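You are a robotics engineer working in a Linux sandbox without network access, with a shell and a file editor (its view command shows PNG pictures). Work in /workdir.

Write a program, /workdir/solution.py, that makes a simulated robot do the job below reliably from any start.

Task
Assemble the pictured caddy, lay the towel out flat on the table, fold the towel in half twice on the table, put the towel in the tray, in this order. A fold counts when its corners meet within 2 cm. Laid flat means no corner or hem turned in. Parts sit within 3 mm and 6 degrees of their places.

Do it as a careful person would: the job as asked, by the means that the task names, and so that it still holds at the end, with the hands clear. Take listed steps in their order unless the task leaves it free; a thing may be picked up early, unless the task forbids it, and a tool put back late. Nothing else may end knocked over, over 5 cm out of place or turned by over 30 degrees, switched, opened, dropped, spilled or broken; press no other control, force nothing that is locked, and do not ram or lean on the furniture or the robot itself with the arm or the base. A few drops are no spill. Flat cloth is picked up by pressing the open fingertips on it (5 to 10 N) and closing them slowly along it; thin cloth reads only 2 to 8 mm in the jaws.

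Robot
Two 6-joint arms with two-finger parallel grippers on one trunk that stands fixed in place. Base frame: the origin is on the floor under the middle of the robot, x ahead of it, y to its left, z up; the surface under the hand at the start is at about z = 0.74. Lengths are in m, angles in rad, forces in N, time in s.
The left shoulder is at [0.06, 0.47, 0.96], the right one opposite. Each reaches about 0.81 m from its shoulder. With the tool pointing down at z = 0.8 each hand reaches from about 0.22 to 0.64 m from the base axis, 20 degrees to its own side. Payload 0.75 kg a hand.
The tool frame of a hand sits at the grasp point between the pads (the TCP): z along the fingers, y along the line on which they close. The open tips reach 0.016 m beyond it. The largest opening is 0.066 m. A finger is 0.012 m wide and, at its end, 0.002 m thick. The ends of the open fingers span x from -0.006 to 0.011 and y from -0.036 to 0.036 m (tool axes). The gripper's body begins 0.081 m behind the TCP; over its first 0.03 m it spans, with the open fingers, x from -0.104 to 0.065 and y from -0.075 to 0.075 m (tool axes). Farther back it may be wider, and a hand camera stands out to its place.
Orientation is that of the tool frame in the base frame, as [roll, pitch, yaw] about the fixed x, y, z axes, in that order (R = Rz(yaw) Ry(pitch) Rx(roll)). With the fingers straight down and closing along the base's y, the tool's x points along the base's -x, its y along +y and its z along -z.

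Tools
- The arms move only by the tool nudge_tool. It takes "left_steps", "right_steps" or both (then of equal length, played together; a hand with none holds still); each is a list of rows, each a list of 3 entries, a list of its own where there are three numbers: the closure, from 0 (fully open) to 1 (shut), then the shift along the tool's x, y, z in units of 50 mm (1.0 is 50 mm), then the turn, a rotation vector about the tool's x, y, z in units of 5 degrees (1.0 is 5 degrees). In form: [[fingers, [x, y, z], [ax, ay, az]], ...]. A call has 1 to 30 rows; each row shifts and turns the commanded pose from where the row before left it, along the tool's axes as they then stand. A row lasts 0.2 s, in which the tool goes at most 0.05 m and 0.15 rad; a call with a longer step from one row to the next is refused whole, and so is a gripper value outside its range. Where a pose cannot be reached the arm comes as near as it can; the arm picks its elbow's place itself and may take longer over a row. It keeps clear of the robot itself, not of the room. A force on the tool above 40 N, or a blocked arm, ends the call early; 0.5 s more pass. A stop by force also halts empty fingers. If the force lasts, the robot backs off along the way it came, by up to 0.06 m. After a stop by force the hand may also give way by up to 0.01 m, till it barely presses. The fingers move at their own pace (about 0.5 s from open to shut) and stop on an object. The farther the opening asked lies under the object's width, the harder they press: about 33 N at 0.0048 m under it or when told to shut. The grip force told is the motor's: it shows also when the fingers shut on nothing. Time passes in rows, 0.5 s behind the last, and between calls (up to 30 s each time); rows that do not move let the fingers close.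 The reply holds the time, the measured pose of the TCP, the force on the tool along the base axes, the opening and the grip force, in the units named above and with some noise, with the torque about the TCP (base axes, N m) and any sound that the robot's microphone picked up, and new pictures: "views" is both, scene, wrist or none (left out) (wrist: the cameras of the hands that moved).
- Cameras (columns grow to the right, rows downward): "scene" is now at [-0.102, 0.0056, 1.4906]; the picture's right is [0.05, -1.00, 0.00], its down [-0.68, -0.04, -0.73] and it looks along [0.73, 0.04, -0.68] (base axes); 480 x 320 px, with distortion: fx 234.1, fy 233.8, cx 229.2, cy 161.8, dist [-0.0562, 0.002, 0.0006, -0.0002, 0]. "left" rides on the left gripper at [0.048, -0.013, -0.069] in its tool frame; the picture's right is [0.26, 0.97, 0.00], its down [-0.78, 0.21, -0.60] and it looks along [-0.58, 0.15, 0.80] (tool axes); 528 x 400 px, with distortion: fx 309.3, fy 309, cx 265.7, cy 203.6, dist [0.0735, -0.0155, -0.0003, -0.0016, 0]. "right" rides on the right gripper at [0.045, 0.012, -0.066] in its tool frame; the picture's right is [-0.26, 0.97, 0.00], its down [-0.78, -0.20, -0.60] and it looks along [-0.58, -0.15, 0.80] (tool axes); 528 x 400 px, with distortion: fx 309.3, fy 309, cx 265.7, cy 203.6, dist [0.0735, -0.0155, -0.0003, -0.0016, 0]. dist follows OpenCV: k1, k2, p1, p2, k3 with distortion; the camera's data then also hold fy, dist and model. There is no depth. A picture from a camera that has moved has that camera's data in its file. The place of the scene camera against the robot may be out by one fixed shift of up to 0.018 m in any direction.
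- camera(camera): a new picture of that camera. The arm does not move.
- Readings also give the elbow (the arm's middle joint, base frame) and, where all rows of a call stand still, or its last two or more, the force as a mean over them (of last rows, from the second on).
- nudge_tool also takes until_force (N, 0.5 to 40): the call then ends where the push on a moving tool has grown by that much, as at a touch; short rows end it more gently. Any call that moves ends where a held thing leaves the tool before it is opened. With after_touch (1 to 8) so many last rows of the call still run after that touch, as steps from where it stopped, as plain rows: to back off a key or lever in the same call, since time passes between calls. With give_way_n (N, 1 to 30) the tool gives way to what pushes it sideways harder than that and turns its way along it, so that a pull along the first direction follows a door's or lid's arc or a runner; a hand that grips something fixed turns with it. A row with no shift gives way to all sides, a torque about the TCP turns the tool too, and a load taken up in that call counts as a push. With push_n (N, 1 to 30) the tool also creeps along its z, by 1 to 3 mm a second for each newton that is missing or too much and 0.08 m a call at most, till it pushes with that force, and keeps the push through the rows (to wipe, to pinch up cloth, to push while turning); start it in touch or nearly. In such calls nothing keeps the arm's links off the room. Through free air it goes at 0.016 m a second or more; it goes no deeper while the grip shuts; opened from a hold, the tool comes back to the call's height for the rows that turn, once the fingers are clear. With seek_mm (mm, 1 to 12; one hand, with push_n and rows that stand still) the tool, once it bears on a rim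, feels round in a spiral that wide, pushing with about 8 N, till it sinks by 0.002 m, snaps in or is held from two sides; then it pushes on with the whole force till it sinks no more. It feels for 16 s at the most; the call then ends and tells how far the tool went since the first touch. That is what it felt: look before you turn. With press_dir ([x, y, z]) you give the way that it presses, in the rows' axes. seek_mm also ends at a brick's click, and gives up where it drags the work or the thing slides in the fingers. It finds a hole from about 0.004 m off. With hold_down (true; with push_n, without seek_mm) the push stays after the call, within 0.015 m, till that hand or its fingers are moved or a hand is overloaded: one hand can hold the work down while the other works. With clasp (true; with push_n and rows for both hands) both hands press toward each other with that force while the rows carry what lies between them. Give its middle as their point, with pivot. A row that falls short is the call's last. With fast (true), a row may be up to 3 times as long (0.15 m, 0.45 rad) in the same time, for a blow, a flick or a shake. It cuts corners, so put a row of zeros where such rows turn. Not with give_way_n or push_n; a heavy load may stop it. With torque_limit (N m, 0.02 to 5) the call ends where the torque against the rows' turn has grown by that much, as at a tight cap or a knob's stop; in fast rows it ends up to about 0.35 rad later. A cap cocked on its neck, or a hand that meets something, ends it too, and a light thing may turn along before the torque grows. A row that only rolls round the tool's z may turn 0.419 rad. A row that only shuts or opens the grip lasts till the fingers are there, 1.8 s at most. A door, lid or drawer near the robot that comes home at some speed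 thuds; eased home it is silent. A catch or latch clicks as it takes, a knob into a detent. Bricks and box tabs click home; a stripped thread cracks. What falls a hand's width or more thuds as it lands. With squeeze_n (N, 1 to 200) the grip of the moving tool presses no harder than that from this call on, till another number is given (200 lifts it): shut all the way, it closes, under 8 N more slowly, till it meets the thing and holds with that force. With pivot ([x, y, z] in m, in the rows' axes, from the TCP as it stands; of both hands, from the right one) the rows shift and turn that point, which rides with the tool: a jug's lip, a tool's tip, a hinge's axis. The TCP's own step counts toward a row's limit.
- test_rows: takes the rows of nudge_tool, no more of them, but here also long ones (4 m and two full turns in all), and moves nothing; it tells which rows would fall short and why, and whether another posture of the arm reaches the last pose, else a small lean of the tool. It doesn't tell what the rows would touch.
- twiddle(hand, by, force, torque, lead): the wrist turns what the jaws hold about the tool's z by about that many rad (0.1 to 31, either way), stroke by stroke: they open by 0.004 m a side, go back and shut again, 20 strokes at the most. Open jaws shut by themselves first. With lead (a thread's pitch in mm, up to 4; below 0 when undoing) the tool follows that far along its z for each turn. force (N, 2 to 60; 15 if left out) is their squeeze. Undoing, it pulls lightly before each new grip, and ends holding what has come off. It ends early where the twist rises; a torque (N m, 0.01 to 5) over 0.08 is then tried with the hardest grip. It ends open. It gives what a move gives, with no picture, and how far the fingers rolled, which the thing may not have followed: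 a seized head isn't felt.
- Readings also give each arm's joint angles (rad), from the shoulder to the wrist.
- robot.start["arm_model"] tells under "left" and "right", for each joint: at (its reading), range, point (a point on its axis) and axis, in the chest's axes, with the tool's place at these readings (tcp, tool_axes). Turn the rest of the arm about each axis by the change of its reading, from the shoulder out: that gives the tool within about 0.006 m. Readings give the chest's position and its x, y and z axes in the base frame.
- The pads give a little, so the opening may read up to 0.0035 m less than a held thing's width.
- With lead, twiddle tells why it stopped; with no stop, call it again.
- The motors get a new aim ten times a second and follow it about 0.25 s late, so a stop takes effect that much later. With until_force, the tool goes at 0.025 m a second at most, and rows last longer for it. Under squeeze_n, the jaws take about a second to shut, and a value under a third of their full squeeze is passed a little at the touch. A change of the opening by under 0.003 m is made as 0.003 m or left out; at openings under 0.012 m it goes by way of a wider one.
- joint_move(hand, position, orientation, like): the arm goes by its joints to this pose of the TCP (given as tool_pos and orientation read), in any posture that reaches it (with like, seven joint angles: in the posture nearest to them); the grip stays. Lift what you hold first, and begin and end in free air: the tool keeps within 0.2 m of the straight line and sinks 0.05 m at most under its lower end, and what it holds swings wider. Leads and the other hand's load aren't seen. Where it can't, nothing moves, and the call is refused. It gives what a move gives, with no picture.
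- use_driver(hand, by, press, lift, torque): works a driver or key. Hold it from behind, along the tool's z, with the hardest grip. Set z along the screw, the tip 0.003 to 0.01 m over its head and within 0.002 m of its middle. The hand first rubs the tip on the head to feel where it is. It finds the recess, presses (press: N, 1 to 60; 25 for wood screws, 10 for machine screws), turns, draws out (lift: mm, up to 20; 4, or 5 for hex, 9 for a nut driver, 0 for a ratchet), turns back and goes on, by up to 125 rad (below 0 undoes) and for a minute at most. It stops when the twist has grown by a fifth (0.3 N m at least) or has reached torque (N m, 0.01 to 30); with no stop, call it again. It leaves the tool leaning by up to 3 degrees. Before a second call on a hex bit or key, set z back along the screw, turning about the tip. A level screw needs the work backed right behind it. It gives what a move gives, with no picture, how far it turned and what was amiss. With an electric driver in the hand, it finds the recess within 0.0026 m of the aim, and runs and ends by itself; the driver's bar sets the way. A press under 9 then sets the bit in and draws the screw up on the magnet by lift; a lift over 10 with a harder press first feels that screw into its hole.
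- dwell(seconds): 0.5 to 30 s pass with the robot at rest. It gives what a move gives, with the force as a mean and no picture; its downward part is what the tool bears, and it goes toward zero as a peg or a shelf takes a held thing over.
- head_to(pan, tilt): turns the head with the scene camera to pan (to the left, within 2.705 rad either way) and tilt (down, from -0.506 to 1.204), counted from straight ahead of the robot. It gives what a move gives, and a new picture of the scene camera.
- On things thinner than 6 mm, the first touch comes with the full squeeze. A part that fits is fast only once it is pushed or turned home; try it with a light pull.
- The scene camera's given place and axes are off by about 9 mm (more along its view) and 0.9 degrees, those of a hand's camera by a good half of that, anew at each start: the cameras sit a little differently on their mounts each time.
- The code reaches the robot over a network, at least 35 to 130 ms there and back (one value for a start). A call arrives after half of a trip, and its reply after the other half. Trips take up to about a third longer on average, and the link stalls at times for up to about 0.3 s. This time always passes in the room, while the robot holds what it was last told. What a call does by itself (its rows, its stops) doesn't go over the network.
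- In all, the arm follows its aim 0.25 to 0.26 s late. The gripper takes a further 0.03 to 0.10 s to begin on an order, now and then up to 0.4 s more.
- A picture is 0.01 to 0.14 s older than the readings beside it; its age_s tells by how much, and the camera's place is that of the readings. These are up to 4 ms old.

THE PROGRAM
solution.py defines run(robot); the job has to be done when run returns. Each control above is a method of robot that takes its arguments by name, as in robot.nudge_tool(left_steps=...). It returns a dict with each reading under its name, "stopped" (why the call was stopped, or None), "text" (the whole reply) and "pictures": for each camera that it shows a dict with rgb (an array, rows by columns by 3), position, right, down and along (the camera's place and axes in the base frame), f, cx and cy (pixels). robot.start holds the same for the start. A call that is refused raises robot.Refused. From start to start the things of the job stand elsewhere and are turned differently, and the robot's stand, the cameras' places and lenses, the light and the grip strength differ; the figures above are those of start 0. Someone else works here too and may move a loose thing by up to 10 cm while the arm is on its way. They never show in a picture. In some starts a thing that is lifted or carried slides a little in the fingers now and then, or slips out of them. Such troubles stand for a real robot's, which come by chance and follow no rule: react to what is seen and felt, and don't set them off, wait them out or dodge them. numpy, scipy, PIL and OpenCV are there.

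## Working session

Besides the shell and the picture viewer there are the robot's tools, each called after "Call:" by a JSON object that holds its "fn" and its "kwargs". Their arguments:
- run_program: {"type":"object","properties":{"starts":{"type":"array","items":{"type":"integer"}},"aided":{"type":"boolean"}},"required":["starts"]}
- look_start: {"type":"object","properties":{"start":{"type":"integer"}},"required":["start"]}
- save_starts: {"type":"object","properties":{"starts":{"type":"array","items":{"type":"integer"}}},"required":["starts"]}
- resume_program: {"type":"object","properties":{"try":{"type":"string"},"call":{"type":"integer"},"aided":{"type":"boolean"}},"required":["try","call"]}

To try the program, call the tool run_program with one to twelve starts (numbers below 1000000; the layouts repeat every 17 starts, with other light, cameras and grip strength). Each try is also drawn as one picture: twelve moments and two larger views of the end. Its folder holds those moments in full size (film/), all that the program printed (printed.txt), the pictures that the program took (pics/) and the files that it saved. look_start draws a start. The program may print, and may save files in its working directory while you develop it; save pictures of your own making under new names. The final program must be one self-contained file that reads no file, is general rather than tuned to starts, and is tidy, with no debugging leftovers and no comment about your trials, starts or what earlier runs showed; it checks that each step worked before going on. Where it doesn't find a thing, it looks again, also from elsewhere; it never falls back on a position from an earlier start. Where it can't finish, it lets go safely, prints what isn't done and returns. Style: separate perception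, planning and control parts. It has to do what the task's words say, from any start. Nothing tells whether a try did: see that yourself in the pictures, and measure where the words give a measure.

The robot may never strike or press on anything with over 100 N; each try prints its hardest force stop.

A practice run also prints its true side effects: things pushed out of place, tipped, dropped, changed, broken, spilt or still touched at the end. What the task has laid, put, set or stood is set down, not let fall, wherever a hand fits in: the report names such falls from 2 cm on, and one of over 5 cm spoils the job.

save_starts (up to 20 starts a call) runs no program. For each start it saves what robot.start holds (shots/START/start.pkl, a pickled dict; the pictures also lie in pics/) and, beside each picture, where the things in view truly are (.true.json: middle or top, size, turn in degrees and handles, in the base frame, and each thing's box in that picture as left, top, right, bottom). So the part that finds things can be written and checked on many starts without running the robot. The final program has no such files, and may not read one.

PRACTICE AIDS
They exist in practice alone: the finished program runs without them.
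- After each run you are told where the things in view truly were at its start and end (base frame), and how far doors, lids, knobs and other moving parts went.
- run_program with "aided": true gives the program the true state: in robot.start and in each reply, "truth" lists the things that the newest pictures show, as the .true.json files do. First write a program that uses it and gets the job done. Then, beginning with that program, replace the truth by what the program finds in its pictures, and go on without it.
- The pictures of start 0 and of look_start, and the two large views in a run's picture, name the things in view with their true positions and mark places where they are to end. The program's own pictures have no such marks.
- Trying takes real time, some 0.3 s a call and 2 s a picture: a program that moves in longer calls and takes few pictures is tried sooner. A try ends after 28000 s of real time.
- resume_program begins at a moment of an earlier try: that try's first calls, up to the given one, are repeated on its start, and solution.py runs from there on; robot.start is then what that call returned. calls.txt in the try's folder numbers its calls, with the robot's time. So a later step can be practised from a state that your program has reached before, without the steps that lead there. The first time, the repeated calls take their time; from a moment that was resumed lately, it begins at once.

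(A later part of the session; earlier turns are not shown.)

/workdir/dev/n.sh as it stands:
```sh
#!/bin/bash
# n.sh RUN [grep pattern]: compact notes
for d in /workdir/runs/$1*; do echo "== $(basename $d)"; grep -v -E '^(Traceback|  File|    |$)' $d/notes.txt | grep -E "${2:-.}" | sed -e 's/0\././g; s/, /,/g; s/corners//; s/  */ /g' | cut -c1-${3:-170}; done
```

View /workdir/view/a.png

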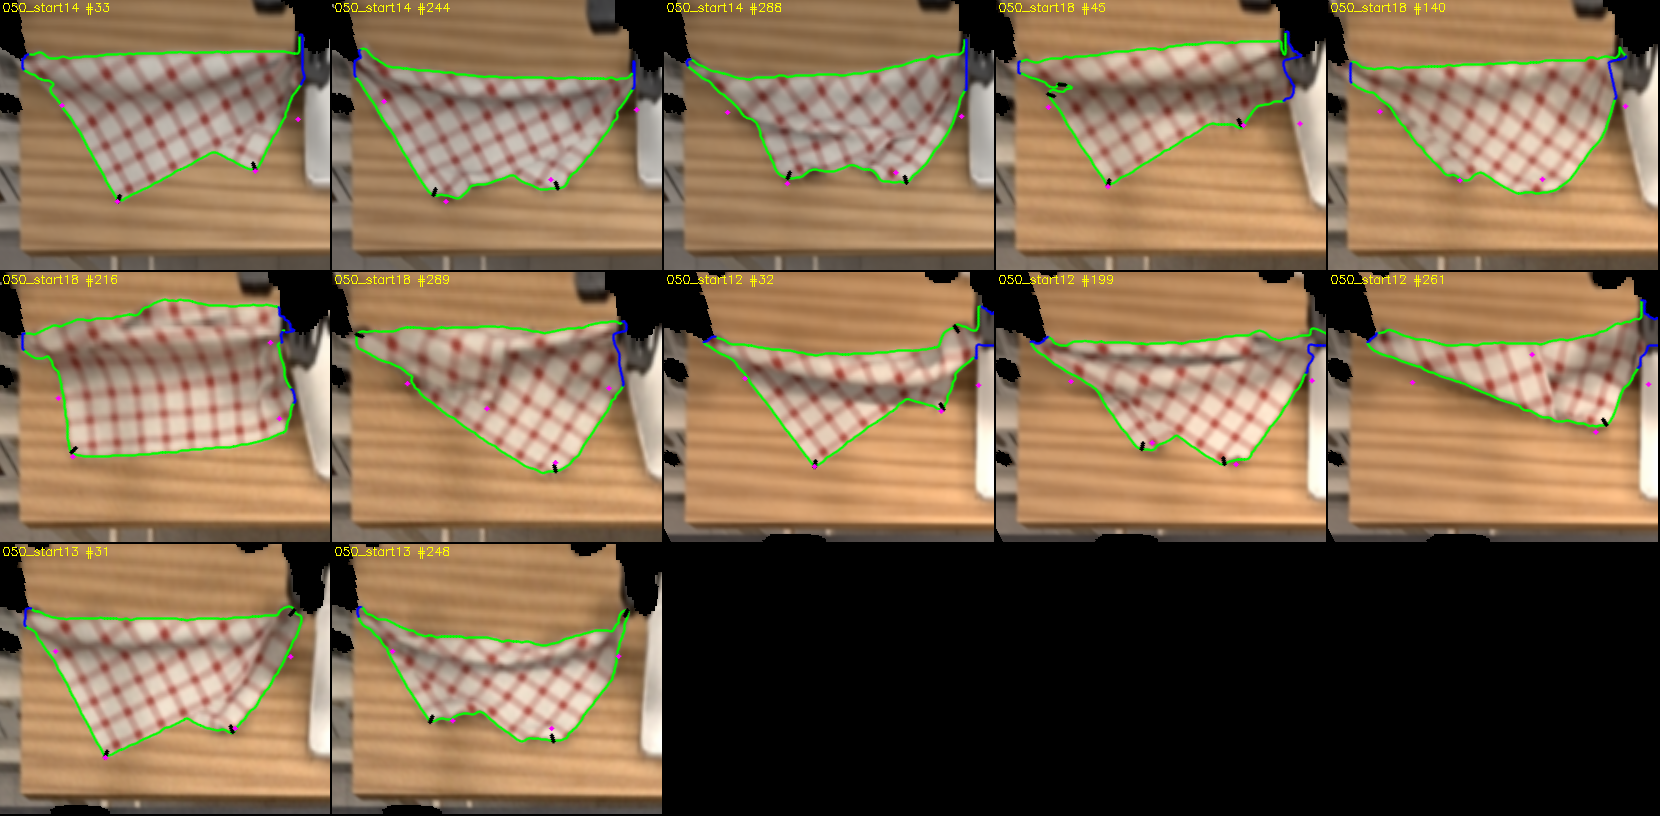

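```bash
cd /workdir; cat dev/cw.py; dev/n.sh 037 'SITS|RETRY|END|Fail|Error|stop|in #|cad' 200 | head -120
```

```text
TN={'soap grid':'soap grid','cup':'brush cup','soap':'olive soap','brush':'pot brush'}
def cmpb(name,frame,shape,b):
    t=W.rig.robot.truth.get(name)
    if not t: return '%s c%.2f'%(name.split()[-1][:4],b.clarity)
    mid=shape.middle*[1,1,0]+[0,0,.01] if shape is GRID else shape.middle
    y=np.degrees(wrap(bearing(frame[:3,0])-np.radians(t['yaw']),np.pi))
    return '%s c%.2f %s t%.0f/%d'%(name.split()[-1][:4],b.clarity,mm(apply(frame,mid)-apply(W.toMine,t['centre'])),np.degrees(np.arccos(min(1,frame[2,2]))),t['tilt'])+(' y%.1f'%y if shape in (CADDY,GRID,SOAP) else '')
def seat_truth(part):
    T=W.rig.robot.truth; c,t=T.get('sink caddy'),T.get(TN[part.name])
    if not c or not t: return ''
    d=rot_z(-np.radians(c['yaw']))@(np.array(t['centre'])-c['centre'])-part.seat[:3,3]*[1,1,0]
    return 'TRUE %s foot %d tilt %d'%(np.round(d[:2]*1000,1).tolist(),round(t['foot_top_z'][0]*1000-740),t['tilt'])+('' if part.is_round else ' yaw %d'%round(wrap(t['yaw']-c['yaw'],180)))
after(Assembly,'survey',lambda r,s,*a:note('survey #',W.rig.robot.n,cmpb('sink caddy',s.caddy.pose(),CADDY,s.caddy),*[cmpb(TN[p.name],b.pose(),p.shape,b) for p,b in s.bodies.items()]))
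after(Assembly,'track',lambda b,s,p,v,sp:note(' track #',W.rig.robot.n,cmpb(TN[p.name],b.pose(),p.shape,b)))
after(Assembly,'pick_up',lambda r,s,p,h,f:(setattr(s,'H',h),note(' picked #',W.rig.robot.n,'w',s.arm.width,'pitch %.1f'%np.arctan2(h.frame[0,2],-h.frame[2,2]))))
def _load(r,s,p,v):
    d=s.load.pose()@inverse(s.H.frame); g=s.H.height*UP
    note(' load #',W.rig.robot.n,cmpb(TN[p.name],s.arm.tool@s.load.pose(),p.shape,s.load),'inhand',mm(apply(s.load.pose(),g)-apply(s.H.frame,g)),np.degrees(turn_vector(d[:3,:3])).round().astype(int).tolist())
after(Assembly,'check_load',_load)
def _sits(r,p,f):
    note('SITS #',W.rig.robot.n,'t',round(W.rig.reading['t']),p.name,np.round((apply(f,p.shape.middle)-apply(p.seat,p.shape.middle))*1000,1).tolist(),'a%.1f'%np.degrees(r[1]),seat_truth(p))
after(Part,'misplacement',_sits)
after(Assembly,'examine',lambda r,s,p:note(' examine #',W.rig.robot.n,cmpb(TN[p.name],s.bodies[p].pose(),p.shape,s.bodies[p])))
def _ref(b,views,g,*a):
    if b.shape is CADDY and len(views)<2: note('  cad',len(views),cmpb('sink caddy',b.pose(),CADDY,b),b.shown)
after(globals(),'refine',_ref)
after(Assembly,'insert',lambda r,s,p,g:note(' in #',W.rig.robot.n,np.round(1000*(s.arm.tool@s.load.pose()-s.caddy.pose()@p.seat)[:3,3],1).tolist(),'F',s.arm.read('ft_force').tolist()))
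== 037_start0
survey # 36 cadd c.20 [1,0,0] t0/0 y.3 cup c.19 [0,1,1] t3/0 soap c.27 [1,1,-2] t3/0 y.8 grid c.18 [0,1,0] t1/0 y-.2 brus c.13 [1,0,3] t100/96
 cad 1 cadd c.16 [0,0,0] t0/0 y.3 167
 in # 47 [2.3,.8,.0] F [3.6,-.2,8.4]
SITS # 53 t 165 soap grid [-.5,.5,.1] a.2 TRUE [-.3,-.2] foot 14 tilt 0 yaw 0
 cad 1 cadd c.19 [0,1,0] t0/0 y.2 148
 in # 64 [1.4,-1.2,-.3] F [.9,-1.0,11.6]
SITS # 70 t 215 cup [-.1,.9,-.4] a1.4 TRUE [.3,.7] foot 14 tilt 0
 cad 1 cadd c.17 [0,0,0] t0/0 y-.1 110
 in # 83 [.1,-.2,-.1] F [-3.1,-.1,8.4]
SITS # 89 t 269 soap [-.9,.1,-.9] a.9 TRUE [-1.3,-.3] foot 34 tilt 0 yaw 0
SITS # 92 t 284 soap [-1.8,1.1,.0] a.0 TRUE [-1.3,-.3] foot 34 tilt 0 yaw 0
 cad 1 cadd c.17 [0,0,0] t0/0 y-.3 105
 in # 103 [-.1,-1.1,-.3] F [2.5,.0,3.7]
SITS # 109 t 329 soap [.8,-.0,-.5] a1.8 TRUE [.7,-1.2] foot 34 tilt 0 yaw 0
SITS # 112 t 344 soap [.9,.9,.0] a.0 TRUE [.7,-1.2] foot 34 tilt 0 yaw 0
 cad 1 cadd c.15 [-1,1,0] t0/0 y-.0 106
 in # 147 [-.4,-.4,.5] F [3.3,-.3,5.4]
SITS # 153 t 484 brush [.0,-1.5,1.8] a1.4 TRUE [.4,-2.3] foot 18 tilt 0
SITS # 156 t 500 brush [-.2,-.8,-.0] a.0 TRUE [.4,-2.3] foot 18 tilt 0
END soap grid TRUE [-.3,.8] foot 14 tilt 0 yaw 0 cup TRUE [.3,.7] foot 14 tilt 0 soap TRUE [.7,-1.2] foot 34 tilt 0 yaw 0 brush TRUE [.4,-2.3] foot 18 tilt 0
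== 037_start10
survey # 38 cadd c.18 [0,-2,0] t0/0 y-.7 cup c.10 [-24,8,-3] t99/0 soap c.28 [1,-1,-1] t1/0 y.6 grid c.03 [19,-112,12] t24/0 y-1.9 brus c.04 [-298,-253,-32] t98/0
RETRY # 42 the soap grid or the caddy was not found <- assemble move
survey # 52 cadd c.20 [0,-2,0] t0/0 y-.8 cup c.21 [1,-1,-1] t1/0 soap c.27 [1,-1,-2] t1/0 y-.4 grid c.19 [1,-1,-1] t1/0 y.4 brus c.21 [1,-2,0] t1/0
 cad 1 cadd c.20 [0,-3,0] t0/0 y-.7 119
 in # 65 [2.1,.7,-1.1] F [8.8,-.6,2.2]
SITS # 70 t 222 soap grid [-1.4,1.0,-2.7] a.6 TRUE [-.5,1.5] foot 14 tilt 0 yaw 0
 cad 1 cadd c.19 [2,-3,0] t0/0 y-1.2 130
 in # 81 [.2,1.3,-1.0] F [1.5,-1.9,3.8]
SITS # 86 t 271 cup [-.7,.0,-2.9] a.7 TRUE [-.5,-.7] foot 14 tilt 0
RETRY # 92 the fingers do not get down to the soap <- assemble move pick_up
survey # 102 cadd c.18 [0,-3,0] t0/0 y-.5 soap c.26 [1,-1,-2] t0/0 y-.1 brus c.21 [1,-2,0] t1/0
 cad 1 cadd c.16 [0,-3,0] t0/0 y-.4 112
 in # 115 [-.3,.4,-.6] F [-5.3,-1.1,-3.2]
SITS # 120 t 372 soap [-1.3,-.1,-2.8] a.6 TRUE [-.4,-.4] foot 34 tilt 0 yaw -1
SITS # 123 t 386 soap [-1.9,.8,-.0] a.0 TRUE [-.4,-.4] foot 34 tilt 0 yaw -1
 cad 1 cadd c.15 [0,-3,0] t0/0 y.3 123
 in # 136 [-.5,-.5,-1.0] F [.3,.2,-4.1]
SITS # 141 t 433 soap [.2,-.7,-2.7] a.3 TRUE [1.7,-1.3] foot 34 tilt 0 yaw 0
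SITS # 144 t 447 soap [-.2,-.4,.0] a.0 TRUE [1.7,-1.3] foot 34 tilt 0 yaw 0
 stop # 152 stopped in row 7 (right hand): the held thing left the tool; the comma
RETRY # 152 a move ended early: stopped in row 7 (right hand): the held thing left the tool; the commanded pose is now the measured one <- assemble move insert go play
survey # 164 cadd c.15 [0,-3,0] t0/0 y-.2 brus c.15 [0,-2,1] t99/97
RETRY # 187 a place by the caddy is out of reach <- assemble move insert go
survey # 200 cadd c.16 [0,-2,0] t0/0 y.2 brus c.18 [0,-3,1] t98/97
RuntimeError: time limit
== 037_start11
survey # 36 cadd c.21 [0,-2,0] t0/0 y.7 cup c.20 [1,-2,-1] t1/0 soap c.28 [1,0,1] t13/11 y.1 grid c.13 [0,-1,-1] t0/0 y-.1 brus c.12 [5,-3,2] t99/96
 cad 1 cadd c.19 [1,-2,0] t0/0 y1.6 135
 in # 47 [.9,1.0,-.5] F [.9,.0,3.6]
SITS # 52 t 156 soap grid [-.4,.7,-1.9] a.8 TRUE [.2,.1] foot 14 tilt 0 yaw 0
 cad 1 cadd c.15 [-1,-1,0] t0/0 y-.1 107
 in # 65 [2.0,.2,-.3] F [-5.5,1.5,.4]
SITS # 70 t 206 cup [.2,.9,-1.0] a.6 TRUE [-.2,-.2] foot 14 tilt 0
 cad 1 cadd c.15 [0,-2,0] t0/0 y.1 84
 in # 87 [-.7,.9,-.8] F [-3.6,-1.1,-3.8]
SITS # 92 t 266 soap [-.3,-.9,-2.2] a.8 TRUE [-.4,-1.2] foot 34 tilt 0 yaw 0
SITS # 95 t 280 soap [-.4,-.5,.0] a.0 TRUE [-.4,-1.2] foot 34 tilt 0 yaw 0
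RETRY # 103 the fingers do not get down to the brush <- assemble move pick_up
survey # 113 cadd c.16 [0,-1,0] t0/0 y-.0 brus c.12 [3,-1,2] t99/96
 cad 1 cadd c.12 [1,-1,0] t0/0 y-.3 125
 in # 149 [-.1,.7,.6] F [7.2,-.9,.7]
SITS # 155 t 484 brush [.2,-.2,.8] a1.6 TRUE [-.7,-1.5] foot 18 tilt 0
SITS # 158 t 498 brush [-.7,.8,-.0] a.0 TRUE [-.7,-1.5] foot 18 tilt 0
END soap grid TRUE [.2,.1] foot 14 tilt 0 yaw 0 cup TRUE [.2,-1.1] foot 14 tilt 0 soap TRUE [-.4,-1.2] foot 34 tilt 0 yaw 0 brush TRUE [-.7,-1.5] foot 18 tilt 0
== 037_start15
survey # 39 cadd c.19 [0,-1,0] t0/0 y-.7 cup c.21 [0,-1,-2] t1/0 soap c.25 [0,0,-2] t0/0 y.8 grid c.19 [1,-1,-2] t1/0 y.1 brus c.20 [0,-1,0] t0/0
 cad 1 cadd c.25 [2,0,0] t0/0 y.1 96
 in # 52 [1.6,-.7,2.4] F [-7.8,4.8,1.2]
SITS # 58 t 170 soap grid [-.1,1.0,-3.1] a.7 TRUE [1.7,.9] foot 14 tilt 0 yaw 0
 cad 1 cadd c.15 [1,-2,0] t0/0 y.6 126
 in # 69 [1.0,.7,-.7] F [2.3,-1.4,4.3]
SITS # 75 t 219 cup [.1,.6,-2.1] a.8 TRUE [.6,.8] foot 14 tilt 0
 cad 1 cadd c.16 [1,-2,0] t0/0 y.9 102
 in # 89 [-.3,.3,-1.2] F [-2.7,2.1,1.3]
SITS # 95 t 275 soap [.2,.1,-2.3] a.8 TRUE [1.5,-1.1] foot 34 tilt 0 yaw 1
SITS # 98 t 289 soap [-.0,.9,.0] a.0 TRUE [1.5,-1.1] foot 34 tilt 0 yaw 1
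 cad 1 cadd c.13 [1,-2,0] t0/0 y1.2 138
 in # 112 [.2,.2,-.5] F [-1.7,2.1,2.3]
SITS # 118 t 344 brush [.6,.5,-.2] a.8 TRUE [1.5,.7] foot 18 tilt 0
SITS # 121 t 360 brush [.1,.8,.0] a.0 TRUE [1.5,.7] foot 18 tilt 0
END soap grid TRUE [1.6,-.1] foot 14 tilt 0 yaw 0 cup TRUE [.6,.8] foot 14 tilt 0 soap TRUE [1.6,-.1] foot 34 tilt 0 yaw 1 brush TRUE [1.5,.7] foot 18 tilt 0
== 037_start2
survey # 38 cadd c.18 [1,-1,0] t0/0 y.5 cup c.19 [1,0,0] t2/0 soap c.24 [1,1,-2] t2/0 y.7 grid c.14 [-1,1,0] t4/9 y1.5 brus c.16 [2,1,0] t62/63
 cad 1 cadd c.23 [2,1,0] t0/0 y.2 141
 in # 49 [.7,-.7,-1.4] F [4.5,-2.8,-1.8]
SITS # 55 t 172 soap grid [-.1,.3,-2.2] a.3 TRUE [-.4,-.6] foot 14 tilt 0 yaw 0
 cad 1 cadd c.19 [0,0,0] t0/0 y.4 268
 in # 68 [1.0,.6,-1.8] F [5.9,-1.0,1.0]
SITS # 74 t 224 cup [2.0,-1.0,-2.8] a.3 TRUE [1.0,.2] foot 14 tilt 0
 cad 1 cadd c.13 [1,0,0] t0/0 y.3 157
 in # 89 [.2,-.3,-2.2] F [2.8,-.9,-2.0]
SITS # 95 t 281 soap [.7,-.2,-3.6] a.4 TRUE [-.1,.3] foot 34 tilt 0 yaw 0
SITS # 98 t 295 soap [.6,-.3,-.0] a.0 TRUE [-.1,.3] foot 34 tilt 0 yaw 0
 cad 1 cadd c.11 [1,-1,0] t0/0 y1.5 70
 in # 129 [.1,-.4,.0] F [-5.1,1.2,.5]
SITS # 135 t 432 brush [.2,.3,-1.6] a1.4 TRUE [-1.8,1.1] foot 18 tilt 0
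SITS # 138 t 446 brush [-.3,.3,-.0] a.0 TRUE [-1.8,1.1] foot 18 tilt 0
END soap grid TRUE [-.4,-.6] foot 14 tilt 0 yaw 0 cup TRUE [1.0,.2] foot 14 tilt 0 soap TRUE [-.1,.3] foot 34 tilt 0 yaw 0 brush TRUE [-1.8,1.1] foot 18 tilt 0
== 037_start3
survey # 36 cadd c.21 [2,-2,0] t0/0 y.5 cup c.20 [2,-2,1] t14/14 soap c.23 [2,-1,-2] t0/0 y.1 grid c.18 [2,0,-1] t1/0 y.4 brus c.18 [2,-1,1] t1/0
 cad 1 cadd c.23 [3,-2,0] t0/0 y.6 95
 in # 51 [2.3,.1,.5] F [-3.3,.6,3.0]
SITS # 57 t 173 soap grid [-.3,-.5,-2.5] a1.3 TRUE [1.6,1.7] foot 14 tilt 0 yaw 0
 cad 1 cadd c.11 [2,-3,0] t0/0 y-.4 133
 in # 68 [1.4,1.4,.1] F [2.2,.8,9.8]
SITS # 74 t 226 cup [.7,-.2,.9] a1.5 TRUE [1.1,.1] foot 14 tilt 0
 cad 1 cadd c.06 [4,-4,0] t0/0 y-.7 125
RETRY # 79 the caddy is not where it was seen <- assemble move insert
survey # 92 cadd c.14 [3,-4,0] t0/0 y-.2 soap c.22 [2,-1,-2] t4/0 y.4 brus c.18 [2,-1,0] t1/0
 cad 1 cadd c.10 [4,-3,0] t0/0 y.4 111
 in # 105 [-.1,-.6,-.3] F [-2.4,-2.3,-2.7]
SITS # 111 t 336 soap [.7,2.6,-.3] a2.5 TRUE [3.0,2.1] foot 34 tilt 0 yaw 0
SITS # 114 t 351 soap [.7,1.3,-.0] a.0 TRUE [3.0,2.1] foot 34 tilt 0 yaw 0
 cad 1 cadd c.07 [3,-2,0] t0/0 y.3 139
RETRY # 122 the caddy is not where it was seen <- assemble move insert
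survey # 135 cadd c.16 [2,-3,0] t0/0 y-.1 brus c.19 [3,-2,1] t1/0
 cad 1 cadd c.08 [3,-1,0] t0/0 y.4 136
 in # 150 [-2.2,-.4,1.2] F [-3.6,1.4,-2.4]
```

```bash
cd /workdir; cat src/22_things.py src/23_parts.py; cat src/34_grasps.py
```

```text
# ======================================================================================
# Perception: the rigid things
# ======================================================================================

def outline(half_x, half_y, z, radius=0.0, x=0.0):
    """A level, closed line: a rectangle with rounded corners, or a circle."""
    points = []
    for quarter, (sx, sy) in enumerate(((1, 1), (-1, 1), (-1, -1), (1, -1))):
        for angle in (quarter + np.linspace(0, 1, 9 if radius else 1)) * np.pi / 2:
            points.append([x + sx * (half_x - radius), sy * (half_y - radius), z] + radius * heading(angle))
    return np.array(points + points[:1])


def circle(radius, z, x=0.0):
    return outline(radius, radius, z, radius, x)


def prism(half_x, half_y, low, high, radius=0.0, x=0.0):
    return np.vstack([outline(half_x, half_y, z, radius, x) for z in (low, high)])


def rounded_box(half_x, half_y, height, bevel, radius=None):
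    """A box whose level edges are rounded by `bevel`, and its upright ones by `radius`."""
    rings = []
    for angle in np.linspace(0, np.pi / 2, 4):
        inset, rise = bevel * (1 - np.cos(angle)), bevel * (1 - np.sin(angle))
        rings.append(prism(half_x - inset, half_y - inset, rise, height - rise, (radius or bevel) - inset + 1e-5))
    return np.vstack(rings)


TRAY_SIZE, TRAY_FLOOR = np.array([0.31, 0.24, 0.029]), 0.004
TRAY = Shape(WHITE, [rounded_box(0.155, 0.12, TRAY_SIZE[2], 0.002, 0.02)])
BOARD_HEIGHT = 0.008
BOARD = Shape(YELLOW, [rounded_box(0.095, 0.09, 0.009, 0.0034, 0.008)])
CADDY_FLOOR, CADDY_TOP, WELL_X, RING_X = 0.0145, 0.0215, -0.0347, 0.0477
CADDY = Shape(WHITE,
              [rounded_box(0.0817, 0.038, CADDY_FLOOR, 0.0034), prism(0.0464, 0.035, CADDY_FLOOR, CADDY_TOP, x=WELL_X),
               prism(0.031, 0.031, CADDY_FLOOR, CADDY_TOP, 0.031, RING_X)],
              [outline(0.0414, 0.03, CADDY_TOP, x=WELL_X), outline(0.0464, 0.035, CADDY_TOP, x=WELL_X),
               circle(0.0275, CADDY_TOP, RING_X), circle(0.031, CADDY_TOP, RING_X)])
CUP = Shape(TEAL, [prism(0.026, 0.026, 0, 0.05, 0.026)], [circle(0.026, 0.05), circle(0.023, 0.05)])
SOAP = Shape(OLIVE, [rounded_box(0.0337, 0.022, 0.024, 0.004)])
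GRID = Shape(WHITE, [prism(0.039, 0.028, 0.0188, 0.0198)],
             [np.array([[x, -0.024, 0.0198], [x, 0.024, 0.0198]]) for x in np.arange(-0.033, 0.034, 0.006)]
             + [np.array([[-0.039, y, 0.0198], [0.039, y, 0.0198]]) for y in (-0.024, 0.024)])
BRUSH = Shape(WOOD, [np.vstack([circle(radius / 1000, z / 1000) for radius, z in part]) for part in (
    ((18.2, 0), (15, 21.5)), ((18.6, 21.5), (18.6, 29.5)), ((18.6, 29.5), (9, 37)), ((9, 37), (9, 57)),
    ((9, 57), (11.9, 61), (13.6, 66), (13.5, 71), (13, 76), (11.4, 80.5), (7.9, 84)), ((7.9, 84), (7.9, 84.1)))])
LEAFLET = Shape(WHITE, [np.array([[x, y, z] for x, z in ((0, 0), (0.135, 0.265), (0.139, 0.263), (0.004, 0)) for y in (-0.21, 0.21)])])
TABLE_EDGE = Shape(WOOD, [], [np.linspace([0.0, 0.0, 0.0], [0.0, -1.0, 0.0], 40)])


class Chart:
    """A map of a part of the table, seen from straight above."""

    def __init__(self, low, high, cell):
        self.low, self.cell = np.array(low[:2], float), cell
        xs, ys = (np.arange(a, b, cell) for a, b in zip(low[:2], high[:2]))
        self.xy = np.stack(np.meshgrid(xs, ys, indexing="ij"), -1)
        self.shape = self.xy.shape[:2]

    def cells(self, points):
        """Column and row of points."""
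        return ((np.asarray(points)[..., :2] - self.low) / self.cell)[..., ::-1]

    def places(self, cells):
        return np.asarray(cells, float)[..., ::-1] * self.cell + self.low

    def pixels(self, view, z):
        return view.project(np.dstack([self.xy, np.full(self.shape, z)]))

    def merge(self, views, images, z, least=False):
        """The mean (or the least) of what the views' images show at height z, and how many
        views show it."""
        pixels = [self.pixels(view, z) for view in views]
        seen = np.array([lookup(view.clear, own) for view, own in zip(views, pixels)])
        values = np.array([sample(image.astype(np.float32), own) for image, own in zip(images, pixels)])
        count = np.float32(seen.sum(0))
        if least:
            return values.min(0, where=seen, initial=1e6) * (count > 0), count
        return (values * seen).sum(0) / np.maximum(count, 1), count

    def match(self, evidence, line, yaws, margin):
        """Where a footprint fits best, with evidence inside it and none in a margin round it.
        Returns the score (1 at best), the place and the yaw."""
        half = int((np.linalg.norm(line[:, :2], axis=1).max() + margin) / self.cell) + 2
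        best = (-np.inf, None, None)
        for yaw in yaws:
            inside = np.zeros((2 * half + 1,) * 2, np.uint8)
            fill_hull(inside, (line @ rot_z(yaw).T)[:, 1::-1] / self.cell + half)
            rim = grown(inside, round(margin / self.cell)) & (inside == 0)
            template = np.float32(inside / inside.sum() - rim / rim.sum()) / 2
            scores = cv2.filter2D(np.float32(evidence), -1, template, borderType=cv2.BORDER_CONSTANT)
            _, score, _, cell = cv2.minMaxLoc(scores)
            if score > best[0]:
                best = (score, self.places(cell), yaw)
        return best


def whiteness(view):
    """0 on the wood, 1 on white and grey things."""
    return np.clip(view.tones[..., :2] @ np.float32(WHITE) / np.dot(WHITE, WHITE), 0, 1)


def spot(views, chart, images, line, z, yaws, margin):
    """A first guess at a thing's place, from images that are 1 on it and 0 elsewhere."""
    share, count = chart.merge(views, images, z)
    return chart.match((2 * share - 1) * (count > 0), line, yaws, margin)


def spot_tray(views):
    chart = Chart((0.2, -0.7), (0.85, 0.35), 0.005)
    images = [view.likeness(WHITE, 0.11) > 0.5 for view in views]
    score, xy, yaw = spot(views, chart, images, outline(0.155, 0.12, 0), TABLE + 0.02,
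                          np.radians(np.arange(-90, 90, 4)), 0.02)
    if score < 0.4:
        raise Failure("the tray is not in view")
    return Body(TRAY, pose(rot_z(yaw), point(xy, TABLE)))


def spot_table_edges(views):
    """The near and the left edge of the table, as bodies whose x axis points off the table."""
    chart = Chart((0.1, -0.8), (0.75, 0.85), 0.004)
    share, count = chart.merge(views, [view.likeness(WOOD, 0.11) > 0.5 for view in views], TABLE)
    wood, seen = share > 0.5, count > 0
    near = np.argmin(np.cumsum(wood.sum(1) / np.maximum(seen.sum(1), 20) - 0.2))
    left = np.argmax(np.cumsum(wood[near:].sum(0) / np.maximum(seen[near:].sum(0), 20) - 0.2))
    x, y = chart.xy[near, left]
    return (Body(TABLE_EDGE, pose(rot_z(np.pi), (x, y - 1.04, TABLE)), (1e-5, 1e-5, 0.03, 0.03, 1e-5, 1e-6)),
            Body(TABLE_EDGE, pose(rot_z(np.pi / 2), (x + 0.04, y, TABLE)), (1e-5, 1e-5, 0.03, 1e-5, 0.03, 1e-6)))


def spot_leaflet(view):
    """The leaflet that leans behind the tray, by the wood beside and in front of it."""
    def border(gap):
        bottom = [[-gap, y, 0] if gap > 0 else [-0.45 * gap, y, -0.89 * gap] for y in np.linspace(-0.2, 0.2, 12)]
        return bottom + [[0.45 * rise, side * (0.21 + gap), 0.89 * rise] for rise in np.linspace(0.01, 0.1, 6) for side in (1, -1)]

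    white, best = np.float32(whiteness(view)), (0.3, None)
    places = np.stack(np.meshgrid(np.arange(0.6, 0.95, 0.008), np.arange(-0.6, 0.1, 0.008), [TABLE]), -1).reshape(-1, 1, 3)
    for yaw in np.arange(-0.4, 0.41, 0.04):
        inside, outside = (sample(white, view.project(places + np.array(border(gap)) @ rot_z(yaw).T)) for gap in (-0.008, 0.012))
        scores = (inside - outside).mean(1)
        if scores.max() > best[0]:
            best = scores.max(), Body(LEAFLET, pose(rot_z(yaw), places[scores.argmax(), 0]))
    return best[1]
# ======================================================================================
# Perception: the parts of the caddy
# ======================================================================================

def inside_footprint(body, places, margin):
    """Whether places on the table lie under a body, or within a margin of it."""
    corners = np.float32(apply(body.pose(), body.shape.points)[:, :2])
    hull = cv2.convexHull(corners)[:, 0]
    sides = unit(np.roll(hull, -1, 0) - hull)
    normals = np.c_[sides[:, 1], -sides[:, 0]]
    return (places[..., :2] @ normals.T - (hull * normals).sum(1)).max(-1) < margin


def filled(points):
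    """The points of a shape, and those under them on its base."""
    return np.vstack([points, points * [1, 1, 0]])


def lying(shape, place, rotation, level, anchor=None):
    """The pose in which a shape has its middle, or another point, over a place and its lowest point on a level."""
    anchor = shape.middle if anchor is None else anchor
    points = filled(shape.points) - anchor
    return pose(rotation, point(place, level - (points @ rotation.T)[:, 2].min()) - rotation @ anchor)


def clarity(views, body, others):
    """How well the edges of a body and its cargo stand out in the views."""
    return scan(views, body.group(), Unknown(*np.zeros(6)), 10, others)


def refine(views, guess, others, reach=20, spread=Body.FREE):
    """The body round a guess whose edges fit those in the views. Since edges are easily taken for
    their neighbours, a fit far from the guess has to be clearly better than a near one."""
    fits = []
    for width in np.multiply.outer((0.3, 1.0), spread):
        body = guess.loose(width)
        scan(views, body.group(), body.error, reach, others)
        fits.append(body := body.loose(width))
        fit(views, body.group(), [3, 2, 2], others)
        body.clarity = clarity(views, body, others)
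    near, far = fits
    return far if far.clarity > 1.12 * near.clarity else near


def above_table(body):
    """The body, raised by as much as it reaches into the table."""
    depth = TABLE - apply(body.pose(), filled(body.shape.points))[:, 2].min()
    body.origin = shifted(body.origin, max(0.0, depth) * UP)
    return body


def bristliness(view):
    """High where a picture shows small patches that are much darker than the wood round them,
    and higher where fine light and dark streaks alternate."""
    light, wood = view.tones[..., 2], np.float32((view.likeness(WOOD, 0.06) > 0.5) & view.clear)
    level = cv2.blur(light * wood, (81, 81)) / np.maximum(cv2.blur(wood, (81, 81)), 0.01)
    dark = np.minimum(cv2.morphologyEx(light, cv2.MORPH_CLOSE, disc(9)), level) - light
    streaks = np.minimum(*(cv2.blur(cv2.morphologyEx(light, hat, disc(3)), (7, 7)) for hat in (cv2.MORPH_TOPHAT, cv2.MORPH_BLACKHAT)))
    return (np.clip(dark / 0.25 - 0.6, 0, 1) + 2 * np.clip(streaks / 0.04 - 0.7, 0, 1)) * (view.tones[..., 1] > -0.1)


def coloured(colour, tolerance):
    return lambda view: view.likeness(colour, tolerance) > 0.35


# How a thing stands out: an image that is 1 on a patch of it, the outline of that patch, its
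# height over the table and its middle on the thing; and the tilts at which the thing may rest,
# each with the number of directions in which to try it.
Mark = collections.namedtuple("Mark", "image line height middle tilts")
BLOCK_TILTS = ((0, 1), (0.2, 4), (0.4, 4))
MARKS = {BOARD: Mark(coloured(YELLOW, 0.07), outline(0.095, 0.09, 0), BOARD_HEIGHT, None, ()),
         CADDY: Mark(lambda view: np.maximum(whiteness(view), view.likeness(OLIVE, 0.07)), outline(0.082, 0.038, 0), 0.018, None, ()),
         CUP: Mark(coloured(TEAL, 0.42), circle(0.026, 0), 0.045, CUP.middle, ((0, 1), (0.27, 8), (np.pi / 2, 12), (np.pi, 1))),
         SOAP: Mark(coloured(OLIVE, 0.085), outline(0.034, 0.022, 0), 0.027, SOAP.middle, BLOCK_TILTS),
         GRID: Mark(whiteness, outline(0.04, 0.028, 0), 0.027, GRID.middle, BLOCK_TILTS),
         BRUSH: Mark(bristliness, circle(0.017, 0), 0.019, 0.007 * UP, ((0, 1), (1.1, 16), (1.4, 16), (1.68, 24)))}


class PartFinder:
    """Finds the caddy and its parts in views of the table, within an extent round a middle. What
    is known or has been found is left out of the search."""

    def __init__(self, views, known, bare, middle, extent):
        self.views, self.others = views, list(known)
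        self.chart = Chart(middle[:2] - extent, middle[:2] + extent, 0.003)
        self.bare = bare(self.chart.xy)

    def spot(self, shape):
        """The place and yaw of a thing's mark. The cup and the soap show also on the caddy."""
        mark, free = MARKS[shape], self.bare.copy()
        for body in self.others:
            if body.shape is LEAFLET:
                behind, aside = np.moveaxis((self.chart.xy - body.place[:2]) @ body.pose()[:2, :2], -1, 0)
                free &= (behind < (-0.035 if shape.colour == WHITE else -0.005)) | (np.abs(aside) > 0.23 + 0.6 * behind)
            elif body.shape is not BOARD and shape not in (CUP, SOAP):
                free &= ~inside_footprint(body, self.chart.xy, 0.005)
        share, count = self.chart.merge(self.views, [mark.image(view) for view in self.views], TABLE + mark.height)
        yaws = [0.0] if shape in (CUP, BRUSH) else np.radians(np.arange(0, 180, 4))
        return self.chart.match(share * free * count / (count + 0.5), mark.line, yaws, 0.013)[1:]

    def best(self, guesses, spread, sure=()):
        """The body that fits best, from the most promising guesses and those that are sure to be tried.
        Most things stand level."""
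        scores = [scan(self.views, guess.group(), guess.error, 24, self.others) for guess in guesses]
        guesses = [guesses[i] for i in {0, *np.argsort(scores)[-4:]}]
        bodies = [refine(self.views, guess, self.others, 10, spread) for guess in [*guesses, *sure]]
        body = max(bodies, key=lambda body: body.clarity * (1.2 if abs(body.pose()[2, 2]) > 0.997 else 1.0))
        self.others += body.group()
        return body

    def board(self):
        xy, yaw = self.spot(BOARD)
        return Body(BOARD, pose(rot_z(yaw), point(xy, TABLE)))

    def caddy(self, before=None):
        """If the caddy was seen before, it still has that cargo, and its ring points the same way."""
        xy, yaw = self.spot(CADDY)
        spread = (1e-5, 1e-5, 0.04, 0.004, 0.004, 1e-6)
        yaws, cargo = ([before.yaw + wrap(yaw - before.yaw, np.pi)], before.cargo) if before else ([yaw, yaw + np.pi], {})
        guesses = [Body(CADDY, pose(rot_z(yaw), point(xy, TABLE)), spread, cargo=cargo) for yaw in yaws]
        return self.best(guesses, spread, [before] if before else [])

    def part(self, shape, hints=()):
        """A part, which lies by its mark, at one of the hinted poses or under it."""
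        mark, guesses = MARKS[shape], []
        spread = (0.06, 0.06, 0.1, 0.006, 0.006, 0.004)
        for xy, yaw in [self.spot(shape)] + [(apply(hint, mark.middle)[:2], bearing(hint[:3, 0])) for hint in hints]:
            on_caddy = any(body.shape is CADDY and inside_footprint(body, xy, 0.01) for body in self.others)
            for level in TABLE + np.array([0.004, 0.014, 0.024][:3 if on_caddy else 1]):
                for tilt, count in mark.tilts:
                    for way in yaw + 2 * np.pi * np.arange(count) / count:
                        rotation = turn(tilt * heading(way)) @ rot_z(yaw)
                        guesses.append(Body(shape, lying(shape, xy, rotation, level, mark.middle), spread))
        return above_table(self.best(guesses, Body.FREE, [Body(shape, hint) for hint in hints]))
# ======================================================================================
# Planning: how to hold, carry and set down the parts of the caddy
# ======================================================================================

# A part's pose in the tool frame, the height on it at which it is gripped, its width there, and
# how far the fingers open to take it and to let it go.
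Hold = collections.namedtuple("Hold", "cost frame height width opening")


class Part:
    """A part of the caddy. Its `seat` is given in the caddy's frame, and lies `sunk` below the
    rim round it. Each of its `grips` is a height on it and its width there."""

    def __init__(self, name, shape, seat, sunk, grips, is_round=False, is_tight=False):
        self.name, self.shape, self.seat, self.sunk = name, shape, pose(position=seat), sunk
        self.grips, self.is_round, self.is_tight = grips, is_round, is_tight

    def twins(self, frame):
        """The poses in which the part looks as it does at this one."""
        return [frame @ pose(rot_z(spin)) for spin in np.linspace(0, 2 * np.pi, 24 if self.is_round else 2, endpoint=False)]

    def holds(self):
        """The ways to hold it, cheapest first. The hand's camera sees more of a part that leans away from it."""
        pitches = np.arange(-2.2, 2.21, 0.1) if self.is_round else np.arange(-0.5, 0.51, 0.1)
        holds = []
        for (height, width), pitch, (spare, cost) in itertools.product(self.grips, pitches, ((0.022, 0.0), (0.011, 0.3))):
            rotation = rot_y(-pitch) @ pointing_down(0.0)
            frame = pose(rotation, [0.003, 0, FINGER_TIP - GRIP_DEPTH] - height * rotation[:, 2])
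            holds.append(Hold(cost + abs(pitch) * (1.0 if pitch > 0 else 2.0), frame, height, width, min(OPENING, width + spare)))
        return sorted(holds, key=lambda hold: hold.cost)

    def way_in(self, goal, outward):
        """The part's poses on its way into its seat. Into a tight one it comes down tipped and a
        little short, slides outward till its low corner meets the rim, and is levelled there."""
        above = (self.sunk + 0.005) * UP
        if not self.is_tight:
            return [shifted(goal, above), goal]
        way = max((goal[:3, :3] @ unit([x, y, 0]) for x in (1, -1) for y in (1, -1)), key=outward.dot)
        corner = max(apply(goal, self.shape.points * [1, 1, 0]), key=way.dot)
        tip = turn(0.17 * np.cross(UP, way))
        tipped, low = pose(tip, corner - tip @ corner) @ goal, 0.0025 * UP
        return [shifted(tipped, shift) for shift in (above - 0.0045 * way, low - 0.0045 * way, low + 0.003 * way)] + [
            shifted(goal, 0.002 * way - 0.001 * UP)]

    def misplacement(self, frame):
        """The offset, tilt and spin of the part against its seat, for a pose in the caddy's frame."""
        frame = inverse(self.seat) @ frame
        offset = apply(frame, self.shape.middle) - self.shape.middle
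        spin = 0.0 if self.is_round else wrap(bearing(frame[:3, 0]), np.pi)
        return offset, np.arccos(np.clip(frame[2, 2], -1, 1)), spin


GRIP_DEPTH = 0.008  # how far the fingertips reach past the place at which they grip
PARTS = [Part("soap grid", GRID, (WELL_X, 0, CADDY_FLOOR), CADDY_TOP - CADDY_FLOOR, [(0.019, 0.056)], is_tight=True),
         Part("cup", CUP, (RING_X, 0, CADDY_FLOOR), CADDY_TOP - CADDY_FLOOR, [(0.038, 0.052)], is_round=True, is_tight=True),
         Part("soap", SOAP, (WELL_X, 0, CADDY_FLOOR + 0.02), 0.0, [(0.018, 0.044)]),
         Part("brush", BRUSH, (RING_X, 0, CADDY_FLOOR + 0.0037), 0.047, [(0.07, 0.026), (0.026, 0.038)], is_round=True)]
FACES = np.array([np.cos(rise) * heading(way) + np.sin(rise) * UP
                  for rise in (0, 0.47) for way in np.arange(16) * np.pi / 8] + [UP, -UP])


def gripper_points(opening):
    """Points all over the gripper, in the tool frame."""
    fingers = [[x, side * (opening / 2 + y), FINGER_TIP - up] for side in (1, -1)
               for up in (0, 0.008, 0.017, 0.028, 0.04, 0.055, 0.075)
               for x in np.linspace(-0.003 - 0.35 * up, 0.01 + 0.2 * up, 3) for y in (0, 0.003 + 0.42 * up)]
    body = itertools.product(np.linspace(-0.104, 0.065, 7), np.linspace(-0.075, 0.075, 6), [-0.081])
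    wrist = [circle(0.06, z)[::4] for z in (-0.15, -0.2)]
    return np.vstack([fingers, list(body), HOUSING, *wrist])


class Room:
    """The free space over the table and between some bodies. The gripper keeps a `margin` from them."""

    def __init__(self, model, bodies, margin=0.002):
        self.model, self.margin, self.blocks = model, margin, []
        for body in bodies:
            frame = body.pose()
            normals = FACES @ frame[:3, :3].T
            for solid in body.shape.solids:
                self.blocks.append((normals, (filled(solid) @ FACES.T).max(0) + normals @ frame[:3, 3]))

    def clearance(self, points):
        gaps = [(points @ normals.T - limits).max(1).min() for normals, limits in self.blocks]
        return min([points[:, 2].min() - TABLE + self.margin, *gaps])

    def effort(self, tool, points):
        """How awkward it is to bring the gripper to a pose; infinite if it can't be done."""
        if abs(tool[2, 1]) > 0.35 or tool[2, 2] > -0.3:
            return np.inf
        joints = self.model.solve(tool)
        if not comfortable(joints) or self.model.solve(shifted(tool, 0.03 * UP)) is None:
            return np.inf
        clearance = min(self.clearance(apply(tool, points - [0, 0, back])) for back in (0, 0.025))
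        if clearance < self.margin:
            return np.inf
        return (0.1 * abs(joints[5]) + 0.2 * abs(joints[3]) + 1.5 * abs(tool[2, 1]) + 15 * max(0, stretch(joints) - 0.57)
                + 100 * max(0, 0.007 - clearance))

    def easiest(self, frames, hold):
        """The least effort for holding a part at one of some poses, and that pose."""
        points, to_tool = np.vstack([gripper_points(hold.opening), gripper_points(hold.width)]), inverse(hold.frame)
        return min(((self.effort(frame @ to_tool, points), frame) for frame in frames), key=lambda entry: entry[0])

    def transfer(self, part, start, goal):
        """The easiest way to take a part from one pose to another: the hold, and the twins of the two
        poses that go with it. None if there is no way. A block is righted by the fingers as they shut."""
        rolls = [0] if part.is_round else [0, -0.07, 0.07, -0.15, 0.15, -0.3, 0.3]
        pivot = pose(position=part.grips[0][0] * UP)
        starts = [twin @ pivot @ pose(turn([roll, 0, 0])) @ inverse(pivot) for twin in part.twins(start) for roll in rolls]
        least, best = np.inf, None
        for hold in part.holds():
            if hold.cost < least:
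                taking, taken = self.easiest(starts, hold)
                setting, put = self.easiest(part.twins(goal), hold) if hold.cost + taking < least else (np.inf, None)
                if hold.cost + taking + setting < least:
                    least, best = hold.cost + taking + setting, (hold, taken, put)
        return best

    def stopover(self, part, start, goal, spots):
        """A transfer that lays a part down at one of some spots, from where it can go on to its goal."""
        tilts = [np.pi / 2 + 0.1 * (part.shape is BRUSH)] if part.is_round else [0.0]
        for spot, tilt, yaw in itertools.product(spots, tilts, np.pi + np.array([0, 1, -1, 2, -2, 3, -3]) * np.pi / 6):
            frame = lying(part.shape, spot, rot_z(yaw) @ rot_y(tilt), TABLE)
            swerved = (lying(part.shape, spot, rot_z(yaw + swerve) @ rot_y(tilt), TABLE) for swerve in (-0.15, 0.15))
            if self.clearance(apply(frame, part.shape.points) + 0.03 * UP) > 0.025 and all(
                    self.transfer(part, each, goal) for each in swerved) and (plan := self.transfer(part, start, frame)):
                return plan
        return None

    def raised(self, joints, points, level):
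        """A posture above this one in which the points on the tool are no lower than a level."""
        tool = self.model.tool(joints)
        rise = max(0.0, level - apply(tool, points)[:, 2].min())
        inward = unit((self.model.shoulder - tool)[:3, 3] * [1, 1, 0])
        for drawn_in in np.arange(0, 0.06, 0.005):
            if (lifted := self.model.solve(shifted(tool, rise * UP + drawn_in * inward), joints)) is not None:
                return lifted
        raise Failure("the hand cannot be raised")

    def route(self, start, end, points):
        """Two postures, straight above the given ones, between which the arm can swing freely."""
        for level in TABLE + np.arange(0.03, 0.2, 0.01):
            ends = [self.raised(joints, points, level) for joints in (start, end)]
            if all(self.clearance(apply(self.model.tool(joints), points)) > 0.012 and clear_of_stand(joints)
                   for joints in np.linspace(*ends, 20)[1:-1]):
                break
        return ends
```

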